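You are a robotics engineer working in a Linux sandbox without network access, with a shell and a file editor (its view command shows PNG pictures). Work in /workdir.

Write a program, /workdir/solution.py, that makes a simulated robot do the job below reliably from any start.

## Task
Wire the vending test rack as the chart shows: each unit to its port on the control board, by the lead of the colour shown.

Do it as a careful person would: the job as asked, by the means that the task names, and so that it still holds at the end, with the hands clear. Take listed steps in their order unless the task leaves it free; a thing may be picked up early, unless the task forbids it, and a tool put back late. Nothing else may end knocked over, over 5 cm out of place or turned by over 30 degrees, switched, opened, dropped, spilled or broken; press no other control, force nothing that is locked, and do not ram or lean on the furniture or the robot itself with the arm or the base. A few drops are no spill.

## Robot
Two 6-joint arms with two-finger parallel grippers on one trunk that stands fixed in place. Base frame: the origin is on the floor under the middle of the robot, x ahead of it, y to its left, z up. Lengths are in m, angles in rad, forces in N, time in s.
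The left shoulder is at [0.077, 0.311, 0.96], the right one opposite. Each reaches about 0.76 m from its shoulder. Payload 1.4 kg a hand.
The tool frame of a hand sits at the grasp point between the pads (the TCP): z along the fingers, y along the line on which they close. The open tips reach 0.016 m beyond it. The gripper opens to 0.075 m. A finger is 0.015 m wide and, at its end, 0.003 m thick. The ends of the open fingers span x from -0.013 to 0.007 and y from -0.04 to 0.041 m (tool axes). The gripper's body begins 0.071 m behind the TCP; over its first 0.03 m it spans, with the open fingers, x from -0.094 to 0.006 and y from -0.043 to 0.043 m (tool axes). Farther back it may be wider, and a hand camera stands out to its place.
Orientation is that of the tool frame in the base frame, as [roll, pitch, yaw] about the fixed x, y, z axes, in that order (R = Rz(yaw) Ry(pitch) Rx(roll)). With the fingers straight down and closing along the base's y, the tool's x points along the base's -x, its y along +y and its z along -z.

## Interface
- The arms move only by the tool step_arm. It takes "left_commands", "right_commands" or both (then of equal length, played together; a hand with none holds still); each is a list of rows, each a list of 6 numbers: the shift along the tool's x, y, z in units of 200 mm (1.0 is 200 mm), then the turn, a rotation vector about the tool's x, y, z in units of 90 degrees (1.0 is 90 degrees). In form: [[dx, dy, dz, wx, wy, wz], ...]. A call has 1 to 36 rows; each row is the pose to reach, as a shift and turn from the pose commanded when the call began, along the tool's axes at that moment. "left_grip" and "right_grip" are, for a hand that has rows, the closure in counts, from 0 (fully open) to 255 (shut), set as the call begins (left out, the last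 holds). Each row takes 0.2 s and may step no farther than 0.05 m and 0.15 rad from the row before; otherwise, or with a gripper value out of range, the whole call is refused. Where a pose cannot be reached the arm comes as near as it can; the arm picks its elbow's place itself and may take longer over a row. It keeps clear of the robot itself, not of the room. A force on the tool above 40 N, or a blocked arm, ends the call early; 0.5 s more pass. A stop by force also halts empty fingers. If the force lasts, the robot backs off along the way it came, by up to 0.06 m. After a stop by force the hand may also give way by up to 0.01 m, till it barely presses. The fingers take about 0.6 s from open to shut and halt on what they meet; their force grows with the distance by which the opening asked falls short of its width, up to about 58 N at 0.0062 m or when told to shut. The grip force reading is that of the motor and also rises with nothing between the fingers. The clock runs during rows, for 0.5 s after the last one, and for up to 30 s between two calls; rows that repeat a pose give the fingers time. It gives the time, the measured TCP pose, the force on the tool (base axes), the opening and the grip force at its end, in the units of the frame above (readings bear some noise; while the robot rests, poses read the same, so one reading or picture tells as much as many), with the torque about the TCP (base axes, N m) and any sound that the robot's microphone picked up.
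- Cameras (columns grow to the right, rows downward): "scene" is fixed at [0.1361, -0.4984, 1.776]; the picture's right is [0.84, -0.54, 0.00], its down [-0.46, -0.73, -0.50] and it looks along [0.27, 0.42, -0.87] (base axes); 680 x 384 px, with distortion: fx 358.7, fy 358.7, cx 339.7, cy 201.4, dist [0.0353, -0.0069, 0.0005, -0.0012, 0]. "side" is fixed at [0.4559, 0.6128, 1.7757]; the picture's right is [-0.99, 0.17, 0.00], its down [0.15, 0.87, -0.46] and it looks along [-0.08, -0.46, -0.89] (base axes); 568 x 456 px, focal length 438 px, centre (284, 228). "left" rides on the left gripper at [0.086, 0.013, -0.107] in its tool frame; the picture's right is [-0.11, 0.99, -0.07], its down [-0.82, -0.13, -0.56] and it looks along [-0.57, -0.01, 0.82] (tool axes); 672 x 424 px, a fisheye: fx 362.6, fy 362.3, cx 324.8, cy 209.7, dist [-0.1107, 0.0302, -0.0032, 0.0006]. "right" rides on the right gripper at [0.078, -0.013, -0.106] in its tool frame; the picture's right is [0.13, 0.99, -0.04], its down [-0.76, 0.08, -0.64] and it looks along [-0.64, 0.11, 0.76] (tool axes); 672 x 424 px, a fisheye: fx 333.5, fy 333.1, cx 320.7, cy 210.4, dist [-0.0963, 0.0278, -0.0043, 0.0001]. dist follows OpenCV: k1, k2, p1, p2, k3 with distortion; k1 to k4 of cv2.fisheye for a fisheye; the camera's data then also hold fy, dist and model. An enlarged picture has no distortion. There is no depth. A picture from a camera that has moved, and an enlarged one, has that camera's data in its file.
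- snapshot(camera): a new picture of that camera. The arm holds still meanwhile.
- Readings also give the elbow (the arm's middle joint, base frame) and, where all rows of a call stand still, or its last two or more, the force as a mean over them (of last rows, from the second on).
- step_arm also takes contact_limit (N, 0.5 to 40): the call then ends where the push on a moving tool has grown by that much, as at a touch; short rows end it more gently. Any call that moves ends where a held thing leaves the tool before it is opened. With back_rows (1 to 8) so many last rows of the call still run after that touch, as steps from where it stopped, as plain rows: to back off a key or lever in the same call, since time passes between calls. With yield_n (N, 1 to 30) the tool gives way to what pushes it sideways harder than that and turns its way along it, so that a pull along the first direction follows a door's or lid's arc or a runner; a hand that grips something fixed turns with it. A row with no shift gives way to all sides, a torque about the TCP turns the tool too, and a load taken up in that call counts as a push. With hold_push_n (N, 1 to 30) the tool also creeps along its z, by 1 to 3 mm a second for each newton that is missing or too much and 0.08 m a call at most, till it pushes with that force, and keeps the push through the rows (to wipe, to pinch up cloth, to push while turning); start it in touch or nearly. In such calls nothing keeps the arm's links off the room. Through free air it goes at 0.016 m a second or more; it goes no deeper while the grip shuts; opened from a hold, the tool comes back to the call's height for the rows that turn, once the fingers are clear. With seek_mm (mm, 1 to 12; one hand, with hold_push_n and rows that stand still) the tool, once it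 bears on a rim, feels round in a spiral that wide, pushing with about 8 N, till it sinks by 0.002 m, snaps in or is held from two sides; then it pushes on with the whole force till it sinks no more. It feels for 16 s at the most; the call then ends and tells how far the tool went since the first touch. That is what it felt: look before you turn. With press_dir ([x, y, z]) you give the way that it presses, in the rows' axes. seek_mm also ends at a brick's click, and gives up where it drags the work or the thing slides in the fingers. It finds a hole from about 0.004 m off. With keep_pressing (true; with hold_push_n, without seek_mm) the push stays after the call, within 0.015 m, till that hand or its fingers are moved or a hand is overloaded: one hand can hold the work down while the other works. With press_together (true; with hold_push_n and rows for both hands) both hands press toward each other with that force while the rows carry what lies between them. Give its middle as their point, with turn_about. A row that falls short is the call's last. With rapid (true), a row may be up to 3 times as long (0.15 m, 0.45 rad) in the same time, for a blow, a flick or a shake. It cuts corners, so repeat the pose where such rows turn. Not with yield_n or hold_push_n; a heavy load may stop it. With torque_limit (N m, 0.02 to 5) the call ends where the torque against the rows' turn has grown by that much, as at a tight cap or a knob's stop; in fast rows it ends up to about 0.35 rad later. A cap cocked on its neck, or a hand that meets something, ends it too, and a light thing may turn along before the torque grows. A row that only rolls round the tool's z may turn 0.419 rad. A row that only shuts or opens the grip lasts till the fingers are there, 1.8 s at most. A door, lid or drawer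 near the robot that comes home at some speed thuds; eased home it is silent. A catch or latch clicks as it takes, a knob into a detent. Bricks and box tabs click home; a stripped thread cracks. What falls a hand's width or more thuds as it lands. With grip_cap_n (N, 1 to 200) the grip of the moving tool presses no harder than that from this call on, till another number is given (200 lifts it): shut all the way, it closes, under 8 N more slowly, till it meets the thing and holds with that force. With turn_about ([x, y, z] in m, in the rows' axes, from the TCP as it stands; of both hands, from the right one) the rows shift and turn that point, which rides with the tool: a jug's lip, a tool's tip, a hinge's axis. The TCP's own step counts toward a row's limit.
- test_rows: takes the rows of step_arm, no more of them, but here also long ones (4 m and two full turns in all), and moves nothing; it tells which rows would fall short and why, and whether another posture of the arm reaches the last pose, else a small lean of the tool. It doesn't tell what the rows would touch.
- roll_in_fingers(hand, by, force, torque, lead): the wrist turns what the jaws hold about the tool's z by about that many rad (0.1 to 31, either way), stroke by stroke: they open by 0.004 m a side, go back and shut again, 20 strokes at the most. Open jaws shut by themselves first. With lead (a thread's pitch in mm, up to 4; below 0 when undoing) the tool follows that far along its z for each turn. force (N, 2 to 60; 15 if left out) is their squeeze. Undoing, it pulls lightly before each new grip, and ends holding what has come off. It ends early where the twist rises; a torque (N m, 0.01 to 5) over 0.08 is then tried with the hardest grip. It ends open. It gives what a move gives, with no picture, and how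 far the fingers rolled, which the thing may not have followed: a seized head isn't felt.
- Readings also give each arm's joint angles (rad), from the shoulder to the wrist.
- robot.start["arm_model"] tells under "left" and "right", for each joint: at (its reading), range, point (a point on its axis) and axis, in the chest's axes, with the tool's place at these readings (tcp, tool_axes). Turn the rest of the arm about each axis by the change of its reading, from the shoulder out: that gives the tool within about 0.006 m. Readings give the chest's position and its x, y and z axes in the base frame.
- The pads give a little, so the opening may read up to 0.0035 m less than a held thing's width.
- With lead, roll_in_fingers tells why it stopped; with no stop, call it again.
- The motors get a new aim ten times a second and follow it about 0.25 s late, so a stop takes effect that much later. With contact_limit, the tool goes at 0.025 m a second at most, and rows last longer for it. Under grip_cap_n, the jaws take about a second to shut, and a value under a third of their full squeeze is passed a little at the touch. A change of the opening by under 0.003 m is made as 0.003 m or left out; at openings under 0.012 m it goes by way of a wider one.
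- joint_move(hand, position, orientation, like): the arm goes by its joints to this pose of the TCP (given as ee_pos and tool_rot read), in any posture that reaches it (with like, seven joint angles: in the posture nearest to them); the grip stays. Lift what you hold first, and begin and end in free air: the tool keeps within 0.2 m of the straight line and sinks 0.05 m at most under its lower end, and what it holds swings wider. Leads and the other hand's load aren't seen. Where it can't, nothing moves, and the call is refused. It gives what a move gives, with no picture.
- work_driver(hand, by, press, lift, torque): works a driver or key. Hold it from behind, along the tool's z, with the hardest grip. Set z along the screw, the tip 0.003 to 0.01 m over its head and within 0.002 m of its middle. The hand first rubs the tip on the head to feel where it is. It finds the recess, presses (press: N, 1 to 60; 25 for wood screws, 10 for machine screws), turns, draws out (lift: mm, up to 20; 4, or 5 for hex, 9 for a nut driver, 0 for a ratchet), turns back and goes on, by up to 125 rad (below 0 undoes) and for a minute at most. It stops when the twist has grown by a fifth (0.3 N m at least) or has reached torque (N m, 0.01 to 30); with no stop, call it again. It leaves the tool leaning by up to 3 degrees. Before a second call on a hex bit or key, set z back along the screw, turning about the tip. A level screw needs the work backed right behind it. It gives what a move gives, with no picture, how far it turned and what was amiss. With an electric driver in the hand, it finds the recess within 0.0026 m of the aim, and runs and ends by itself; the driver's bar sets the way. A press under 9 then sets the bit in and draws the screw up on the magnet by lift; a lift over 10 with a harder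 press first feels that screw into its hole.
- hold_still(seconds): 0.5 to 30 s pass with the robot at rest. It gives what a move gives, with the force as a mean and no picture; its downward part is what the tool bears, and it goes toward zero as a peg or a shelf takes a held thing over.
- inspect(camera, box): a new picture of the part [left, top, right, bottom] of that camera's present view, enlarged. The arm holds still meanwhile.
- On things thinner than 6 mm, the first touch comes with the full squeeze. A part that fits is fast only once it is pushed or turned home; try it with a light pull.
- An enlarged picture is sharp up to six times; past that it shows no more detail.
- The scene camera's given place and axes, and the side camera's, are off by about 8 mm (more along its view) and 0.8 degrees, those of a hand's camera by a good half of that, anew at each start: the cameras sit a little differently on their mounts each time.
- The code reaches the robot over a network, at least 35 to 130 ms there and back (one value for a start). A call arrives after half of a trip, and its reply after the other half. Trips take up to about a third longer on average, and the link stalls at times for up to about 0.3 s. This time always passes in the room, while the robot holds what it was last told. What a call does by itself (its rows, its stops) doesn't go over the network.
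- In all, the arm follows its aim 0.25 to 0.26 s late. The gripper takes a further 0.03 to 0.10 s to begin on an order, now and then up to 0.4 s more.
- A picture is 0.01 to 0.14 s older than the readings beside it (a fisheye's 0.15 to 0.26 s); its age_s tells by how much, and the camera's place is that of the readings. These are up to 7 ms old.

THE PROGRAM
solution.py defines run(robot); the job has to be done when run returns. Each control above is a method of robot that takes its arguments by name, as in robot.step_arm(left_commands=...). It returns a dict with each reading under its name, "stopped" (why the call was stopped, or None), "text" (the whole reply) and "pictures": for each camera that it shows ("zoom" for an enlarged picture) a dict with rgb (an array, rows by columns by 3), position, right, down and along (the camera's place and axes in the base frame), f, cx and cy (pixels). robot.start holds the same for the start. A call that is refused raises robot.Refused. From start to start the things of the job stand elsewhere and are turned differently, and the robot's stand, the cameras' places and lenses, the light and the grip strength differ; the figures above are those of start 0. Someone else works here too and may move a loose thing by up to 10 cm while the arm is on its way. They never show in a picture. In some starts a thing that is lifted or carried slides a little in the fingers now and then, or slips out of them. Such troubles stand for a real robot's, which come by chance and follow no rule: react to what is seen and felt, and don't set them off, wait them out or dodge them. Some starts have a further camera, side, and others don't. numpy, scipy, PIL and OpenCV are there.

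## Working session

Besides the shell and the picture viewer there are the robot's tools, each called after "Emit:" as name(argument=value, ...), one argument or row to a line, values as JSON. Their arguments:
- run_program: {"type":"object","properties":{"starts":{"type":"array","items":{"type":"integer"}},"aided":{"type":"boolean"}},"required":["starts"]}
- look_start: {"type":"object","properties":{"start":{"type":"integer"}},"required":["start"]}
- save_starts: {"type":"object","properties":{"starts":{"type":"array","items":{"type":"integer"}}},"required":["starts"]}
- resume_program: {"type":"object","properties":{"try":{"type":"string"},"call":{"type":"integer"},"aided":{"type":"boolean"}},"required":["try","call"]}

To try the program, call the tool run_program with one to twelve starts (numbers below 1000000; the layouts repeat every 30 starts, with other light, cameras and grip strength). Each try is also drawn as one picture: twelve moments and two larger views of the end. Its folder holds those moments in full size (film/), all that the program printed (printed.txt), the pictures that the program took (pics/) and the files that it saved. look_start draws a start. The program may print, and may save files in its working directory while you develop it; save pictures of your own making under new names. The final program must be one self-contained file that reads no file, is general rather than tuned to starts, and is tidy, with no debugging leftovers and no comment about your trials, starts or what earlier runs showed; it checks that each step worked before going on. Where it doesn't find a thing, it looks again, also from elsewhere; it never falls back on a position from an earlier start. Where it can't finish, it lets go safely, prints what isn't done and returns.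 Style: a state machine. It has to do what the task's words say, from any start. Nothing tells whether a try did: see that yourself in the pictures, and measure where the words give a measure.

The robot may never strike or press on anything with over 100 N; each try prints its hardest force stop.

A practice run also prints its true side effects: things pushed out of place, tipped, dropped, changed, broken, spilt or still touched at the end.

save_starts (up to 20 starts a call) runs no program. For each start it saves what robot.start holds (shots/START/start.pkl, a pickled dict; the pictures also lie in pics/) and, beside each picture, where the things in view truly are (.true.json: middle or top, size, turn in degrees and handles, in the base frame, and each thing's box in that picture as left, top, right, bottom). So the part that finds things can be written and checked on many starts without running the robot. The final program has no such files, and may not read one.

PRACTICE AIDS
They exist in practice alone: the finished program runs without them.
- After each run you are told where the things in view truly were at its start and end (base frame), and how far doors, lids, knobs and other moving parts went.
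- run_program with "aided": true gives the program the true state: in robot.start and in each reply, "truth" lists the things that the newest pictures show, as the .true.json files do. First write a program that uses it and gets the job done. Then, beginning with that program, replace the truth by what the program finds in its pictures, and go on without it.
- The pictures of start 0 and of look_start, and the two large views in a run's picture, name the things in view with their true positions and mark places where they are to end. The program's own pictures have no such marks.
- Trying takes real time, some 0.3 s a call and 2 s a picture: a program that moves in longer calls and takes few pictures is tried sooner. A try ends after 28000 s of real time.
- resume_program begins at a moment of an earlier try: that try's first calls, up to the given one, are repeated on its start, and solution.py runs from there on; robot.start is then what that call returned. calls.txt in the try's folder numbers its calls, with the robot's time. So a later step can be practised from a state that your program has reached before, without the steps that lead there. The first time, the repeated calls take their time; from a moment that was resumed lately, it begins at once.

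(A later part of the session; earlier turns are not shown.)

```bash
cd /workdir && cat dev/p5_arm.py dev/p6_scene.py
```

```text
# ---------------------------------------------------------------------------------------------- the arms

OPEN = 0.075
JOINT_GIVE = np.array([0, 0.04, 0.025, 0.02, 0, 0])
STIFFNESS = np.array([80.0, 80.0, 80.0, 10.0, 10.0, 10.0])
FINGERTIPS = np.array([[0.004, -0.039, 0.016], [0.004, 0.039, 0.016]])


class Chain:
    """Forward and inverse kinematics of one arm, for many poses at once."""

    def __init__(self, model, chest):
        self.used = [k for k, axis in enumerate(model["axis"]) if norm(np.array(axis)) > 0.5]
        self.rest = np.array(model["at"])[self.used]
        self.low, self.high = np.array(model["range"])[self.used].T
        self.points = apply(chest, np.array(model["point"])[self.used])
        self.axes = unit(np.array(model["axis"])[self.used]) @ chest[:3, :3].T
        self.tool = chest @ pose(model["tcp"], Rotation.from_matrix(np.array(model["tool_axes"]).T).as_matrix())

    def forward(self, angles):
        """Tool poses, joint places and joint axes for rows of joint angles."""
        R, shift = np.tile(np.eye(3), (len(angles), 1, 1)), np.zeros((len(angles), 3))
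        places, axes = [], []
        for point, axis, turn in zip(self.points, self.axes, (angles - self.rest).T):
            places.append(R @ point + shift)
            axes.append(R @ axis)
            K = np.cross(np.eye(3), axis)
            R = R @ (np.eye(3) + np.sin(turn)[:, None, None] * K + (1 - np.cos(turn))[:, None, None] * (K @ K))
            shift = places[-1] - R @ point
        tools = np.tile(np.eye(4), (len(angles), 1, 1))
        tools[:, :3, :3], tools[:, :3, 3] = R, shift
        return tools @ self.tool, np.stack(places, 1), np.stack(axes, 1)

    def sag(self, angles):
        """How far each joint gives under the hand's weight."""
        tools, places, axes = self.forward(angles)
        weight_at = (places[:, -1] + tools[:, :3, 3]) / 2
        return (np.cross(weight_at[:, None] - places, -UP) * axes).sum(2) * JOINT_GIVE

    def solve(self, targets, margin=0.0, near=None):
        """Joint angles for tool poses, and whether each is reached with the elbow bent and off the limits."""
        targets = np.array(targets).reshape(-1, 4, 4)
        upper_arm, forearm = unit(np.diff(self.points[1:4], axis=0))
        low, high = self.low + margin, self.high - margin
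        low[2] = self.rest[2] - np.arccos(upper_arm @ forearm) + max(0.03, 0.1 + 3 * margin)
        angles = np.broadcast_to(self.rest if near is None else near, (len(targets), 6))
        for _ in range(40):
            tools, places, axes = self.forward(angles)
            shift = targets[:, :3, 3] - tools[:, :3, 3]
            turn = rotvec(targets[:, :3, :3] @ tools[:, :3, :3].transpose(0, 2, 1))
            error = np.concatenate([shift, 0.25 * turn], 1)
            if norm(error).max() < 2e-5:
                break
            Jt = np.concatenate([np.cross(axes, tools[:, None, :3, 3] - places), 0.25 * axes], 2)
            damping = (1e-5 + 0.02 * norm(error))[:, None, None] * np.eye(6)
            step = np.linalg.solve(Jt @ Jt.transpose(0, 2, 1) + damping, Jt @ error[..., None])[..., 0]
            angles = np.clip(angles + step * np.minimum(1, 0.5 / (norm(step) + 1e-9))[:, None], low, high)
        return angles, norm(error) < 1e-3


def picture_pose(picture):
    axes = np.array([picture["right"], picture["down"], picture["along"]], float).T
    return pose(picture["position"], Rotation.from_matrix(axes).as_matrix())


class Arm:
    """One arm with its camera. All poses that go in and out are the hand's true ones, in the rack's frame.

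    They differ from the readings by the joints' offsets and sag; the offsets and the rack's place are learnt
    from sights of the rack.
    """

    def __init__(self, robot, name):
        self.robot, self.name = robot, name
        self.side = 1 if name == "left" else -1
        start = robot.start
        self.chain = Chain(start["arm_model"][name], pose(start["chest position"], np.array(start["chest axes"]).T))
        self.base, self.offsets = np.eye(4), np.zeros(6)
        self.read(start)
        self.command = self.angles.copy()
        self.lens = {key: value for key, value in start["pictures"][name].items() if key != "rgb"}
        self.given_mount = inv(self.reading) @ picture_pose(self.lens)
        self.mount = self.given_mount.copy()

    def read(self, reply):
        rotation = Rotation.from_euler("xyz", reply[self.name + "_tool_rot"]).as_matrix()
        self.angles = np.array(reply[self.name + "_joint angles"])[self.chain.used]
        self.take_reading(pose(reply[self.name + "_ee_pos"], rotation))
        self.force = self.base[:3, :3] @ reply[self.name + "_contact_force"]
        self.width = reply[self.name + "_width"]
        self.heard = reply.get("heard") or ""

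    def take_reading(self, reading):
        self.reading = reading
        self.angles = self.chain.solve(reading, -0.2, self.angles)[0][0]

    def true_pose(self, angles):
        angles = np.atleast_2d(angles)
        return self.base @ self.chain.forward(angles + self.offsets + self.chain.sag(angles))[0]

    def solve(self, poses, margin=0.03):
        """The motor angles that put the hand at each pose, and whether the arm can take them."""
        true_angles, reached = self.chain.solve(inv(self.base) @ np.array(poses), -0.1)
        angles = true_angles - self.offsets
        angles -= self.chain.sag(angles - self.chain.sag(angles))
        allowed, within = self.chain.solve(self.chain.forward(angles)[0], margin, angles + 1e-3)
        return allowed, reached & within

    @property
    def tool(self):
        return self.true_pose(self.angles)[0]

    @property
    def aim(self):
        return self.true_pose(self.command)[0]

    def anchor(self, rack):
        """Takes up a sight of the rack at this pose, so that the hand is placed rightly against it."""
        tool = self.tool
        place = apply(inv(rack), tool[:3, 3])
        self.base = level(place, -heading_of(rack)) @ pose(-tool[:3, 3]) @ self.base

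    def calibrate(self, sights):
        """Fits the rack's place and the joints' offsets to pairs of motor angles and camera poses."""
        angles, cameras = (np.array(column) for column in zip(*sights))
        rough = cameras[0] @ inv(self.chain.forward(angles[:1])[0][0] @ self.mount)
        mount = self.mount
        spread = np.r_[0.004, 0.004, 1e-4, 0.01, 0.01, 0.06, 0.06, 0.06, [0.001] * 3, [0.008] * 3]

        def misfit(x):
            self.base = level(x[:3], x[3]) @ pose(rotation=rot([x[4], x[5], 0]))
            self.offsets, self.mount = x[6:12], nudged(mount, x[12:18])
            errors = [np.r_[difference(T @ self.mount, camera)] for T, camera in zip(self.true_pose(angles), cameras)]
            return np.r_[(errors / np.repeat([0.0015, 0.004], 3)).ravel(), x[4:] / spread]

        fit = least_squares(misfit, np.r_[rough[:3, 3], heading_of(rough), np.zeros(14)], loss="soft_l1")
        return np.median(np.abs(misfit(fit.x))) < 2

    def centre_camera(self, views):
        """Corrects the camera's place on the hand by the open fingertips, which stay dark in all the views."""
        brightest = cv2.GaussianBlur(np.max([view.rgb.max(2) for view in views], 0), (0, 0), 0.7)
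        view = View(dict(rgb=views[0].rgb, f=views[0].f, cx=views[0].centre[0], cy=views[0].centre[1]), self.mount)
        span = 0.1 * view.f
        across, ahead = np.meshgrid(np.arange(-span, span, 0.25), np.arange(-1.5 * span, span, 0.25))
        tips = []
        for tip in FINGERTIPS:
            pixel = view.project(tip)
            forward = unit(pixel - view.project(tip + [0, 0.003 * np.sign(tip[1]), -0.02]))
            grid = pixel + ahead[..., None] * forward + across[..., None] * [-forward[1], forward[0]]
            patch = sample(brightest, grid)
            dark, light = np.percentile(patch, [2, 60])
            labels, count = ndimage.label(patch < 0.55 * dark + 0.45 * light)
            if not count:
                return False
            finger = labels == 1 + np.argmax(np.bincount(labels.ravel())[1:])
            tips.append(grid[finger & (ahead > ahead[finger].max() - 0.005 * view.f)].mean(0))
        fit = least_squares(lambda shift: (view.project(FINGERTIPS - shift) - tips).ravel(), np.zeros(3))
        if norm(fit.x) > 0.016 or norm(fit.fun) > 0.012 * view.f:
            return False
        self.mount = shifted(self.mount, fit.x)
        return True

    def within_reach(self, T):
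        """This pose, drawn toward the shoulder as far as it takes to reach it."""
        inward = unit((apply(self.base, self.chain.points[1]) - T[:3, 3]) * [1, 1, 0])
        poses = [shifted(T, inward * shift) for shift in np.arange(0, 0.25, 0.01)]
        return poses[np.argmax(self.solve(poses)[1])]

    def drive(self, path, width=None, **options):
        """Runs through motor angles, with a row for each or more. Gives why the robot stopped early, or None."""
        if width is not None:
            options[self.name + "_grip"] = int(round(255 * (1 - width / OPEN)))
        path = np.array([self.command, *path])
        poses = self.chain.forward(path)[0]
        path = np.concatenate([np.linspace(path[k], path[k + 1], 1 + len(between(*poses[k:k + 2], 0.045, 0.14)))[1:]
                               for k in range(len(path) - 1)])
        for first in range(0, len(path), 36):
            part = path[first:first + 36]
            steps = inv(self.chain.forward(self.command[None])[0][0]) @ self.chain.forward(part)[0]
            rows = [[*map(float, T[:3, 3] / 0.2), *map(float, rotvec(T[:3, :3]) / (np.pi / 2))] for T in steps]
            reply = self.robot.step_arm(**{self.name + "_commands": rows}, **options)
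            self.read(reply)
            self.command = part[-1]
            if reply["stopped"]:
                self.command = self.angles.copy()
                return reply["stopped"]
        return None

    def move(self, *waypoints, step=0.04, rest=0, **options):
        """Goes along straight lines through the waypoints and stands for rest rows."""
        poses = route([self.aim, *waypoints], step)
        return self.drive(self.solve(poses + poses[-1:] * rest, 0.01)[0], **options)

    def grip(self, width):
        self.drive([self.command] * 3, width=width)

    def correct(self, target, step=0.015):
        """Goes to a pose close by, allowing for how far the hand rests from its aim now."""
        shift, turn = difference(self.tool, self.aim)
        return self.move(pose(target[:3, 3] + shift, rot(turn) @ target[:3, :3]), step=step, rest=1)

    def loaded(self, target, point, force):
        """The motor angles at which the soft joints hold the hand at a pose while a point of it exerts a force."""
        angles = self.solve([target], 0.01)[0][0]
        _, places, axes = self.chain.forward((angles + self.offsets)[None])
        leverage = np.cross(axes[0], apply(inv(self.base), point) - places[0]) @ self.base[:3, :3].T
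        return angles + leverage @ force / STIFFNESS

    def look(self, target, half_width):
        """A picture round a point; half_width is the tangent of half the angle that it spans."""
        local = apply(inv(self.tool @ self.mount), target)
        return self.picture(np.clip(local[:2] / max(local[2], 1e-3), [-1.2, -1.0], [1.2, 1.0]), half_width)

    def picture(self, middle, half_width):
        lens = self.lens
        K = np.array([[lens["f"], 0, lens["cx"]], [0, lens.get("fy", lens["f"]), lens["cy"]], [0, 0, 1]])
        ends = np.add(middle, [[[-half_width, 0], [half_width, 0]]])
        (left, row_a), (right, row_b) = cv2.fisheye.distortPoints(ends, K, np.array(lens["dist"], float))[0]
        row = int(np.clip((row_a + row_b) / 2, 8, 415))
        left = int(np.clip(left, 0, 640))
        box = [left, row - 8, int(np.clip(right, left + 24, 672)), row + 8]
        picture = self.robot.inspect(camera=self.name, box=box)["pictures"]["zoom"]
        self.take_reading(picture_pose(picture) @ inv(self.given_mount))
        return View(picture, self.tool @ self.mount)


# ---------------------------------------------------------------------------------------------- room for the hand

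FINGER_PROFILE = np.array([[-0.094, -0.070], [-0.094, -0.061], [-0.077, -0.057], [-0.057, -0.047], [-0.040, -0.033],
                           [-0.023, -0.015], [-0.013, 0], [0, 0.016], [0.006, 0.016], [0.006, 0], [0.006, -0.02],
                           [0.006, -0.045], [0.006, -0.070]])


def hand_spheres(arm, width):
    """Middles (in the tool's frame) and radii of spheres that stand for fingers, gripper body and camera."""
    profile = np.concatenate([FINGER_PROFILE, (FINGER_PROFILE[1:] + FINGER_PROFILE[:-1]) / 2])
    fingers = [[x, sign * (width / 2 + np.interp(-z, [-0.016, 0, 0.06], [0.003, 0.006, 0.025])), z, 0]
               for x, z in profile for sign in (-1, 1)]
    body = itertools.product((-0.072, -0.044, -0.016), (-0.022, 0.022), (-0.093, -0.125), [0.024])
    wrist = [[-0.044, 0, z, 0.04] for z in (-0.16, -0.2, -0.24)]
    camera = np.linspace([*arm.mount[:3, 3], 0.02], [0, 0, -0.13, 0.012], 5)
    spheres = np.array([*fingers, *body, *wrist, *camera])
    return spheres[:, :3], spheres[:, 3]


def box_distance(points, frame, boxes):
    """The distance from each point to the nearest of these boxes (below zero: inside it)."""
    local = apply(inv(frame), points).astype(np.float32)
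    nearest = np.inf
    for low, high in boxes.astype(np.float32):
        out = np.maximum(low - local, local - high)
        nearest = np.minimum(nearest, norm(np.maximum(out, 0)) + np.minimum(out.max(-1), 0))
    return nearest


def seat(socket):
    """The pose of a plug that is home in this socket."""
    return pose([-BODY_HALF, SOCKETS[socket], SOCKET_HEIGHT])


class Scene:
    """What is known of the things round the rack."""

    def __init__(self):
        self.chart = None
        self.table_middle, self.table_radius = np.zeros(3), np.inf
        self.loose = {colour: [] for colour in INKS}
        self.filled = set()

    def fixtures(self):
        chart = [] if self.chart is None else [(self.chart, CHART_SHEET)]
        return [(np.eye(4), RACK_PARTS), *chart, *[(seat(socket), PLUG_BOX) for socket in self.filled]]

    def inside_edge(self, places):
        return self.table_radius - norm((places - self.table_middle)[..., :2])

    def hidden(self, view, places):
        """Which places are off the table, or behind the rack or the chart as this camera sees them."""
        hidden = self.inside_edge(places) < 0
        for frame, boxes in self.fixtures():
            local = apply(inv(frame), places)[:, None]
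            sight = apply(inv(frame), view.camera[:3, 3]) - local
            crossings = (boxes.transpose(1, 0, 2)[:, None] - local) / np.where(sight == 0, 1e-9, sight)
            hidden |= (np.maximum(crossings.min(0).max(-1), 0) < np.minimum(crossings.max(0).min(-1), 1)).any(1)
        return hidden

    def room(self, arm, poses, width, plugs=()):
        """The gap between the hand, at each of these poses, and the rack, the chart and the plugs."""
        middles, radii = hand_spheres(arm, width)
        poses = np.asarray(poses)
        points = middles @ poses[:, :3, :3].transpose(0, 2, 1) + poses[:, None, :3, 3]
        things = self.fixtures() + [(plug, PLUG_BOX) for plug in plugs]
        gaps = [box_distance(points, *thing) for thing in things] + [points[..., 2] + 0.02 * (radii == 0)]
        return (np.min(gaps, 0) - radii).min(1)

    def carry_over(self, change):
        """Moves all that is known into the frame of a rack that stands elsewhere."""
        self.chart = None if self.chart is None else change @ self.chart
        self.table_middle = apply(change, self.table_middle)
        self.loose = {colour: [change @ plug for plug in plugs] for colour, plugs in self.loose.items()}
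```

```bash
cd /workdir && cat dev/p7_hand.py
```

```text
# ---------------------------------------------------------------------------------------------- what a hand can do

def hold_at(lean):
    """The hand's pose against a plug that it holds by the rear of the body, with the fingertips off the table."""
    return pose([-0.006 * np.sin(lean), 0, 0.016 * np.cos(lean) - 0.0013], tool_axes(0, lean))


class Grasp:
    def __init__(self, plug, twist, hold, opening):
        self.plug, self.twist, self.hold, self.opening = plug, twist, hold, opening

    def tool(self):
        return level(self.plug[:3, 3], heading_of(self.plug)) @ self.twist @ self.hold


class Hand(Arm):
    """An arm that knows the scene and keeps clear of it."""

    def __init__(self, robot, name, scene):
        super().__init__(robot, name)
        self.scene = scene
        self.hold = None

    @property
    def held(self):
        return self.tool @ inv(self.hold)

    def mirrored(self, x, y, z, heading, lean):
        """A pose given for the left hand (angles in degrees), as this hand takes it on its own side."""
        return self.within_reach(pose([x, self.side * y, z], tool_axes(self.side * heading * DEG, lean * DEG)))

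    def travel(self, target, step=0.04, **options):
        """Goes to a pose, rising as far as it takes to pass over what is in the way."""
        ends, ways = np.array([self.aim, target]), []
        gaps = self.scene.room(self, ends, self.width)
        for height in (0, 0.08, 0.12, 0.16, 0.2, 0.25, 0.3):
            raised = [self.within_reach(shifted(T, UP * max(0, height - T[2, 3]))) for T in ends]
            poses = np.array(route([ends[0], *raised, target], 0.015))
            from_ends = norm(poses[:, None, :3, 3] - ends[:, :3, 3])
            wanted = np.minimum(0.025, (gaps - 0.003 + 0.1 * from_ends).min(1))
            ways.append((min(0, (self.scene.room(self, poses, self.width) - wanted).min()), raised))
            if ways[-1][0] == 0:
                break
        return self.move(*max(ways, key=lambda way: way[0])[1], target, step=step, **options)

    def park(self):
        place = self.base @ pose([0.28, 0.45 * self.side, 1.0], tool_axes(0, 20 * DEG))
        if norm(np.r_[difference(self.aim, place)]) > 0.05:
            self.travel(place)

    def close_up(self, plug):
        distance = norm(plug[:3, 3] - (self.tool @ self.mount)[:3, 3])
        return self.look(plug[:3, 3], np.clip(0.04 / distance, 0.16, 0.3))

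    def confirm(self, lead, plug):
        """A closer look at a plug that should lie about here. Gives its pose and how sure that is."""
        guesses = [level([*plug[:2, 3], PLUG_HEIGHT], heading_of(plug) + turn * DEG) for turn in (0, -15, 15)]
        return lying_plug(self.close_up(plug), lead.colour, lead.shape, guesses, 0.015)

    def plan_grasp(self, plug, shape, others, leans, yaws, goals):
        """The best grasp on a plug with which the hand can bring it to a goal (the earlier ones are preferred),
        and that goal; or None."""
        holds = np.array([hold_at(lean * DEG) for lean in leans])
        ends = (np.array(goals) @ holds[:, None]).reshape(-1, 4, 4)
        served = (self.solve(ends)[1] & (self.scene.room(self, ends, shape.width) > 0.001)).reshape(len(holds), -1)
        choices = np.array(list(itertools.product(np.flatnonzero(served.any(1)), yaws, (0, -13, 13))))
        if not len(choices):
            return None
        for opening in shape.width + np.array([0.022, 0.013]):
            grasps = [Grasp(plug, pose(rotation=rot(UP * yaw * DEG) @ rot(AHEAD * side * DEG)), holds[k], opening)
                      for k, yaw, side in choices]
            tools = np.array([grasp.tool() for grasp in grasps])
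            room = np.min([self.scene.room(self, [shifted(T, UP * rise) for T in tools], opening, others)
                           for rise in (0, 0.03, 0.06)], 0)
            goal = served.argmax(1)[choices[:, 0]]
            askew = np.abs(wrap(2 * choices[:, 1] * DEG)) / 2 + np.abs(choices[:, 2]) * DEG
            cost = 0.1 * choices[:, 0] + askew + 0.3 * goal + 2 * (np.abs(choices[:, 1]) > 90)
            cost = cost - 80 * np.minimum(room, 0.014) + 0.5 * ~self.solve(tools, 0.1)[1]
            cost[(room < 0.004) | ~self.solve(tools, 0.045)[1]] = np.inf
            if np.isfinite(cost.min()):
                return grasps[np.argmin(cost)], goals[goal[np.argmin(cost)]]
        return None

    def has_plug(self, shape):
        return 0.0105 < self.width < shape.width + 0.0015

    def measure_hold(self, lead):
        """Looks how the plug sits in the fingers. False if it is not seen there."""
        if not self.has_plug(lead.shape):
            return False
        view = self.close_up(self.held)
        expected = self.held
        guesses = [nudged(expected, [0, 0, 0, 0, pitch * DEG, 0]) for pitch in (0, -8, 8, -16, 16)]
        _, plug = match_plug(view, lead.colour, lead.shape, guesses, 0.009)
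        spread = np.r_[0.004, 0.002, 0.004, 0.03, 0.15, 0.03]
        plug, support = fit_plug(view, lead.colour, lead.shape, plug, expected, spread)
        if support < 0.35 or filling(view, lead.colour, lead.shape, plug) < 0.4:
            return False
        self.hold = inv(plug) @ self.tool
        return True

    def press(self, plug, force):
        """Pushes the held plug ahead with this force. Bearing down a little keeps the aim near the hand."""
        for share in np.arange(0, 0.41, 0.05):
            angles = self.loaded(plug @ self.hold, plug[:3, 3] + BODY_HALF * AHEAD, force * (AHEAD - share * UP))
            if norm((self.true_pose(angles)[0] - self.tool)[:3, 3]) < 0.175:
                break
        return self.drive([(self.command + angles) / 2, angles, angles])

    def in_socket(self, lead, socket):
        """The pose of this lead's plug in a socket, or None if none is seen there."""
        view, home = self.close_up(seat(socket)), seat(socket)
        guesses = [shifted(home, -AHEAD * out) for out in (0, 0.004, 0.008)]
        score, plug = match_plug(view, lead.colour, lead.shape, guesses, 0.003)
        plug, support = fit_plug(view, lead.colour, lead.shape, plug, home, np.r_[0.01, 0.001, 1e-4, [0.02] * 3])
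        return plug if min(score, support) > 0.3 and filling(view, lead.colour, lead.shape, plug) > 0.4 else None

    def let_go(self, shape, retreat):
        self.grip(shape.width + 0.012)
        self.hold = None
        self.move(shifted(self.aim, retreat), step=0.015, rest=1)
```

```bash
cd /workdir && cat dev/p8_job.py
```

```text
# ---------------------------------------------------------------------------------------------- the job

# Poses of the left hand as (x, y, z, heading, lean); the right hand mirrors them.
FIRST_SIGHTS = ((0.38, 0.1, 0.94, 0, 28), (0.3, 0.15, 0.97, -10, 35), (0.44, 0.1, 0.97, -15, 30))
RACK_SIGHTS = ((-0.1, 0, 0.13, 0, 38), (-0.09, 0.13, 0.12, -10, 38), (-0.1, 0.28, 0.17, -30, 25),
               (-0.09, 0.14, 0.24, -5, 15))
CHART_SIGHTS = ((-0.07, 0.03, 0.32, 0, 55), (-0.1, 0.12, 0.36, -10, 50), (-0.04, -0.03, 0.34, -5, 45))
LOOKOUTS = (((-0.06, 0.15, 0.25, 0, 5), (-0.1, 0.13, 0)), ((0.04, 0.33, 0.25, 0, 25), (0.15, 0.36, 0)),
            ((0.04, 0.48, 0.25, -10, 25), (0.1, 0.46, 0)), ((-0.03, 0.3, 0.24, -10, 12), (-0.07, 0.29, 0)),
            ((0.1, 0.33, 0.26, -65, 20), (0.15, 0.29, 0)), ((-0.05, 0.03, 0.2, -20, 20), (-0.09, 0.03, 0)),
            ((0.2, 0.3, 0.36, 0, 25), (0.2, 0.3, 0)))
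HOIST_HEIGHT = 0.43
HOME_WITHIN = 0.0025
PICKS_PER_LEAD = 12


class Lead:
    def __init__(self, unit_name, colour, port):
        self.unit, self.colour, self.port = unit_name, colour, port
        self.shape = ROUND if port in ROUND_SOCKETS else FLAT
        self.span = SOCKETS[unit_name] - SOCKETS[port]
        self.picks = 0


class Job:
    """The state machine. Each state does one step, checks it and returns the next state."""

    def __init__(self, robot):
        self.scene = Scene()
        self.hands = [Hand(robot, name, self.scene) for name in ("left", "right")]
        self.hand = self.hands[0]
        self.leads = []
        self.lead = self.socket = self.grasp = self.goal = None
        self.misses = 0

    def use(self, hand):
        for other in self.hands:
            if other is not hand:
                other.park()
        self.hand = hand
        return hand

    def open_sockets(self, lead):
        return [socket for socket in (lead.port, lead.unit) if socket not in self.scene.filled]

    def sight_rack(self):
        """Places the hand against the rack anew. If the rack was moved, all else is moved in its frame."""
        hand = self.hand
        rack = track_rack(hand.look(np.array([0, hand.tool[1, 3], SOCKET_HEIGHT]), 0.75))
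        if rack is None:
            rack = find_rack(hand.picture([0, -0.2], 1.0))
        if rack is None:
            return False
        before = hand.base, hand.tool
        hand.anchor(rack)
        if norm((hand.tool - before[1])[:3, 3]) > 0.015:
            change = hand.base @ inv(before[0])
            self.scene.carry_over(change)
            for other in self.hands:
                if other is not hand:
                    other.base = change @ other.base
        return True

    def calibrate(self):
        for hand in self.hands:
            self.use(hand)
            sights, views = [], []
            for group in (FIRST_SIGHTS, RACK_SIGHTS):
                for sight in group:
                    hand.move(hand.mirrored(*sight), rest=1)
                    views.append(hand.picture([0, -0.2], 1.0))
                    rack = find_rack(views[-1])
                    if rack is not None:
                        sights.append((hand.angles, inv(rack) @ views[-1].camera))
                    if sights and group is FIRST_SIGHTS:
                        break
                if group is RACK_SIGHTS:
                    hand.centre_camera(views)
                if not sights or not hand.calibrate(sights):
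                    return self.finish
        return self.study_chart

    def study_chart(self):
        for hand, sight in itertools.product(self.hands[::-1], CHART_SIGHTS):
            self.use(hand).travel(hand.mirrored(*sight))
            view = hand.look(np.array([0.2, 0, 0.12]), 0.8)
            self.scene.chart = find_chart(view)
            rows = None if self.scene.chart is None else read_chart(view, self.scene.chart)
            if rows:
                self.leads = sorted((Lead(*row) for row in rows), key=lambda lead: abs(lead.span))
                return self.survey
        return self.finish

    def look_out(self, lookout):
        self.hand.travel(self.hand.mirrored(*lookout[0]), width=OPEN)
        return self.hand.look(np.multiply(lookout[1], [1, self.hand.side, 1]), 0.85)

    def survey(self):
        views = []
        for hand in self.hands[::-1]:
            self.use(hand)
            views += [self.look_out(lookout) for lookout in LOOKOUTS[:3]]
        self.scene.table_middle[:2], self.scene.table_radius = find_table(views)
        for lead in self.leads:
            found = [hit for view in views for hit in find_plugs(view, lead.colour, lead.shape, self.scene.hidden)]
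            self.scene.loose[lead.colour] = [plug for plug, sureness in distinct(found)[:2] if sureness > SURE]
        return self.choose_lead

    def choose_lead(self):
        for self.lead in self.leads:
            if self.open_sockets(self.lead) and self.lead.picks < PICKS_PER_LEAD:
                self.lead.picks += 1
                self.use(self.hands[SOCKETS[self.lead.unit] < 0])
                return self.locate
        return self.finish

    def locate(self):
        """Finds the lead's loose plugs, looking first where they were last."""
        hand, lead, scene = self.hand, self.lead, self.scene
        wanted, found = len(self.open_sockets(lead)), []
        last = np.mean([plug[:3, 3] for plug in scene.loose[lead.colour] or [seat(lead.unit)]], 0) * [1, hand.side, 1]
        for lookout in sorted(LOOKOUTS, key=lambda lookout: norm(last - lookout[1])):
            for plug, _ in find_plugs(self.look_out(lookout), lead.colour, lead.shape, scene.hidden)[:4]:
                if len(found) < wanted and len(distinct(found + [(plug, 0)])) > len(found):
                    found = distinct([hit for hit in found + [hand.confirm(lead, plug)] if hit[1] > SURE])
            if len(found) == wanted:
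                break
        scene.loose[lead.colour] = [plug for plug, _ in found]
        if not found:
            lead.picks += 4
            return self.choose_lead
        return self.plan

    def plan(self):
        """Picks the plug to take next and where it goes: to a socket if it can, else to a better place."""
        hand, lead = self.hand, self.lead
        plugs = self.scene.loose[lead.colour]
        leftward = np.cross(UP, sum(plug[:3, 0] for plug in plugs))
        pairs = list(zip(sorted(plugs, key=lambda plug: np.sign(lead.span) * plug[:3, 3] @ leftward),
                         self.open_sockets(lead)))
        if all(in_front(plug) for plug in plugs) and sum(plug[1, 3] - SOCKETS[socket] for plug, socket in pairs) * lead.span < 0:
            pairs.reverse()
        trials = [(*pairs[0], (40, 43, 37), (0, -12, 12, -24, 24), [seat(pairs[0][1])])]
        if len(pairs) < len(self.open_sockets(lead)):
            trials = []
        for plug, socket in pairs:
            y = SOCKETS[socket] if in_front(plug) else hand.side * (0.23 if socket == lead.port else 0.3)
            places = [level([-0.07, y, PLUG_HEIGHT], hand.side * 0.25 * (not in_front(plug)))]
            trials.append((plug, None, (30, 20, 40, 10, 47, 0, -10), (0, -12, 12, -24, 24, -35, 35), places))
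        for plug, self.socket, leans, yaws, goals in trials:
            others = [other for some in self.scene.loose.values() for other in some if other is not plug]
            planned = hand.plan_grasp(plug, lead.shape, others, leans, yaws, goals)
            if planned:
                self.grasp, self.goal = planned
                return self.pick
        lead.picks += 4
        return self.choose_lead

    def pick(self):
        hand, lead, grasp = self.hand, self.lead, self.grasp
        rest = [plug for plug in self.scene.loose[lead.colour] if plug is not grasp.plug]
        hand.travel(shifted(grasp.tool(), 0.045 * UP), width=grasp.opening)
        for height in (0.018, 0):
            plug, sureness = hand.confirm(lead, grasp.plug)
            if sureness > LIKELY:
                grasp.plug = plug
            elif height:
                return self.choose_lead
            hand.correct(shifted(grasp.tool(), height * UP))
        if norm((hand.tool - grasp.tool())[:3, 3]) > 0.002:
            hand.correct(grasp.tool())
        hand.grip(0)
        hand.hold = grasp.hold
        if hand.has_plug(lead.shape):
            hand.move(shifted(hand.aim, 0.03 * UP - 0.008 * hand.held[:3, 0]), step=0.015, rest=1)
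        if not hand.measure_hold(lead):
            hand.move(grasp.tool(), step=0.015)
            hand.let_go(lead.shape, 0.05 * UP)
            return self.choose_lead
        self.scene.loose[lead.colour] = rest
        self.misses = 0
        return self.carry if in_front(grasp.plug) or len(self.open_sockets(lead)) == 1 else self.hoist

    def hoist(self):
        """Lifts the lead till it hangs free, takes it round the rack's end and lands its other plug in front."""
        hand, side = self.hand, self.hand.side
        x, y = hand.held[:2, 3] * [1, side]
        lifts = [level([x - 0.03, side * (y + 0.02), 0.2], heading_of(hand.held) / 2),
                 level([min(x, 0.16), side * max(y, 0.41), HOIST_HEIGHT], 0)]
        lifts = [hand.within_reach(T @ hold_at(40 * DEG)) for T in lifts]
        start = hand.aim
        for stage in route([start, shifted(start, 0.1 * UP), *lifts], 0.045):
            stopped = hand.move(stage, step=0.025)
            if not hand.has_plug(self.lead.shape):
                return self.recover
            if stopped or norm((hand.aim - hand.tool)[:3, 3]) > 0.028:
                hand.move(shifted(start, 0.05 * UP), self.grasp.tool(), step=0.02)
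                hand.let_go(self.lead.shape, 0.05 * UP)
                self.lead.picks = PICKS_PER_LEAD
                return self.choose_lead
        landing = side * 0.24 if self.socket else self.goal[1, 3]
        way = [(-0.04, side * 0.4, HOIST_HEIGHT), (-0.02, landing, HOIST_HEIGHT), (-0.06, landing, 0.24)]
        way = [hand.within_reach(pose(place) @ hold_at(40 * DEG)) for place in way]
        if hand.move(*way[:2], step=0.02, rest=5) or hand.move(way[2], step=0.012):
            return self.recover
        self.scene.loose[self.lead.colour] = []
        return self.carry

    def carry(self):
        hand, shape = self.hand, self.lead.shape
        offset = -(shape.nose + 0.012) * AHEAD if self.socket else 0.03 * UP
        hand.travel(shifted(self.goal, offset + 0.015 * (UP - AHEAD)) @ hand.hold, step=0.02)
        if not hand.has_plug(shape):
            return self.recover
        if self.socket:
            self.sight_rack()
        hand.correct(shifted(self.goal, offset) @ hand.hold)
        return self.align if self.socket else self.lay_down

    def lay_down(self):
        hand = self.hand
        hand.correct(shifted(self.goal, 0.002 * UP) @ hand.hold)
        self.scene.loose[self.lead.colour].append(hand.held)
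        hand.let_go(self.lead.shape, 0.05 * UP)
        return self.choose_lead

    def recover(self):
        """Puts down what is left in the fingers, to take it anew."""
        hand = self.hand
        if hand.width < 0.003:
            self.scene.loose[self.lead.colour].append(hand.held)
            hand.let_go(self.lead.shape, 0.03 * (UP - AHEAD))
            return self.choose_lead
        self.socket, self.goal = None, pose([-0.07, np.clip(hand.tool[1, 3], -0.3, 0.3), PLUG_HEIGHT])
        hand.travel(shifted(self.goal, 0.03 * UP) @ hand.hold, step=0.02)
        return self.lay_down

    def align(self):
        hand, shape = self.hand, self.lead.shape
        if self.misses >= 7 or not hand.measure_hold(self.lead):
            return self.recover
        dy, dz = [(0, 0), (0, 0), (0, 1), (0, -1), (1, 0), (-1, 0), (0, 2)][self.misses]
        self.goal = shifted(seat(self.socket), [0, 0.0015 * dy, 0.0006 + 0.0015 * dz])
        for gap in (0.007, 0.004, 0.003, 0.0025, 0.002):
            hand.correct(shifted(self.goal, -(shape.nose + gap) * AHEAD) @ hand.hold)
            if not self.sight_rack():
                return self.recover
            if gap < 0.005 and norm((apply(hand.held, shape.tip) - self.goal[:3, 3])[1:]) < 0.0009:
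                break
        return self.enter

    def depth(self):
        """How far the held plug's nose is in its socket."""
        return apply(self.hand.held, self.lead.shape.tip)[0]

    def press(self, force):
        along = self.hand.held[0, 3] - self.goal[0, 3] + 0.002 * (force > 0)
        return self.hand.press(shifted(self.goal, along * AHEAD), force)

    def enter(self):
        hand, shape = self.hand, self.lead.shape
        outside = shifted(hand.aim, -0.008 * AHEAD)
        hand.correct(shifted(self.goal, (0.002 - shape.nose) * AHEAD) @ hand.hold, step=0.003)
        for force in (3, 6, 9):
            self.press(force)
            if force > 3 and self.sight_rack() and self.depth() > 0.002:
                return self.push
        self.misses += 1
        self.press(0)
        hand.move(outside, rest=1)
        return self.align

    def push(self):
        hand = self.hand
        for force in range(10, 35, 3):
            if "snap" in hand.heard or self.press(force):
                break
        self.press(3)
        self.sight_rack()
        self.press(-2)
        self.press(0)
        return self.release

    def release(self):
        hand = self.hand
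        hand.let_go(self.lead.shape, [-0.015, 0, 0.04])
        hand.move(hand.within_reach(pose([-0.035, SOCKETS[self.socket], 0.13], tool_axes(0, 32 * DEG))), rest=1)
        self.sight_rack()
        plug = hand.in_socket(self.lead, self.socket)
        if plug is not None:
            self.scene.filled.add(self.socket)
        return self.choose_lead

    def finish(self):
        self.use(None)
        if not self.leads:
            print("Nothing is wired: the rack or its chart could not be made out.")
        for lead in self.leads:
            for socket in self.open_sockets(lead):
                print(f"Not done: the {lead.colour} lead is not plugged into {socket}.")


def in_front(plug):
    return plug[0, 3] < -0.015 and abs(plug[1, 3]) < 0.34


def run(robot):
    state = Job(robot).calibrate
    while state:
        state = state()
```

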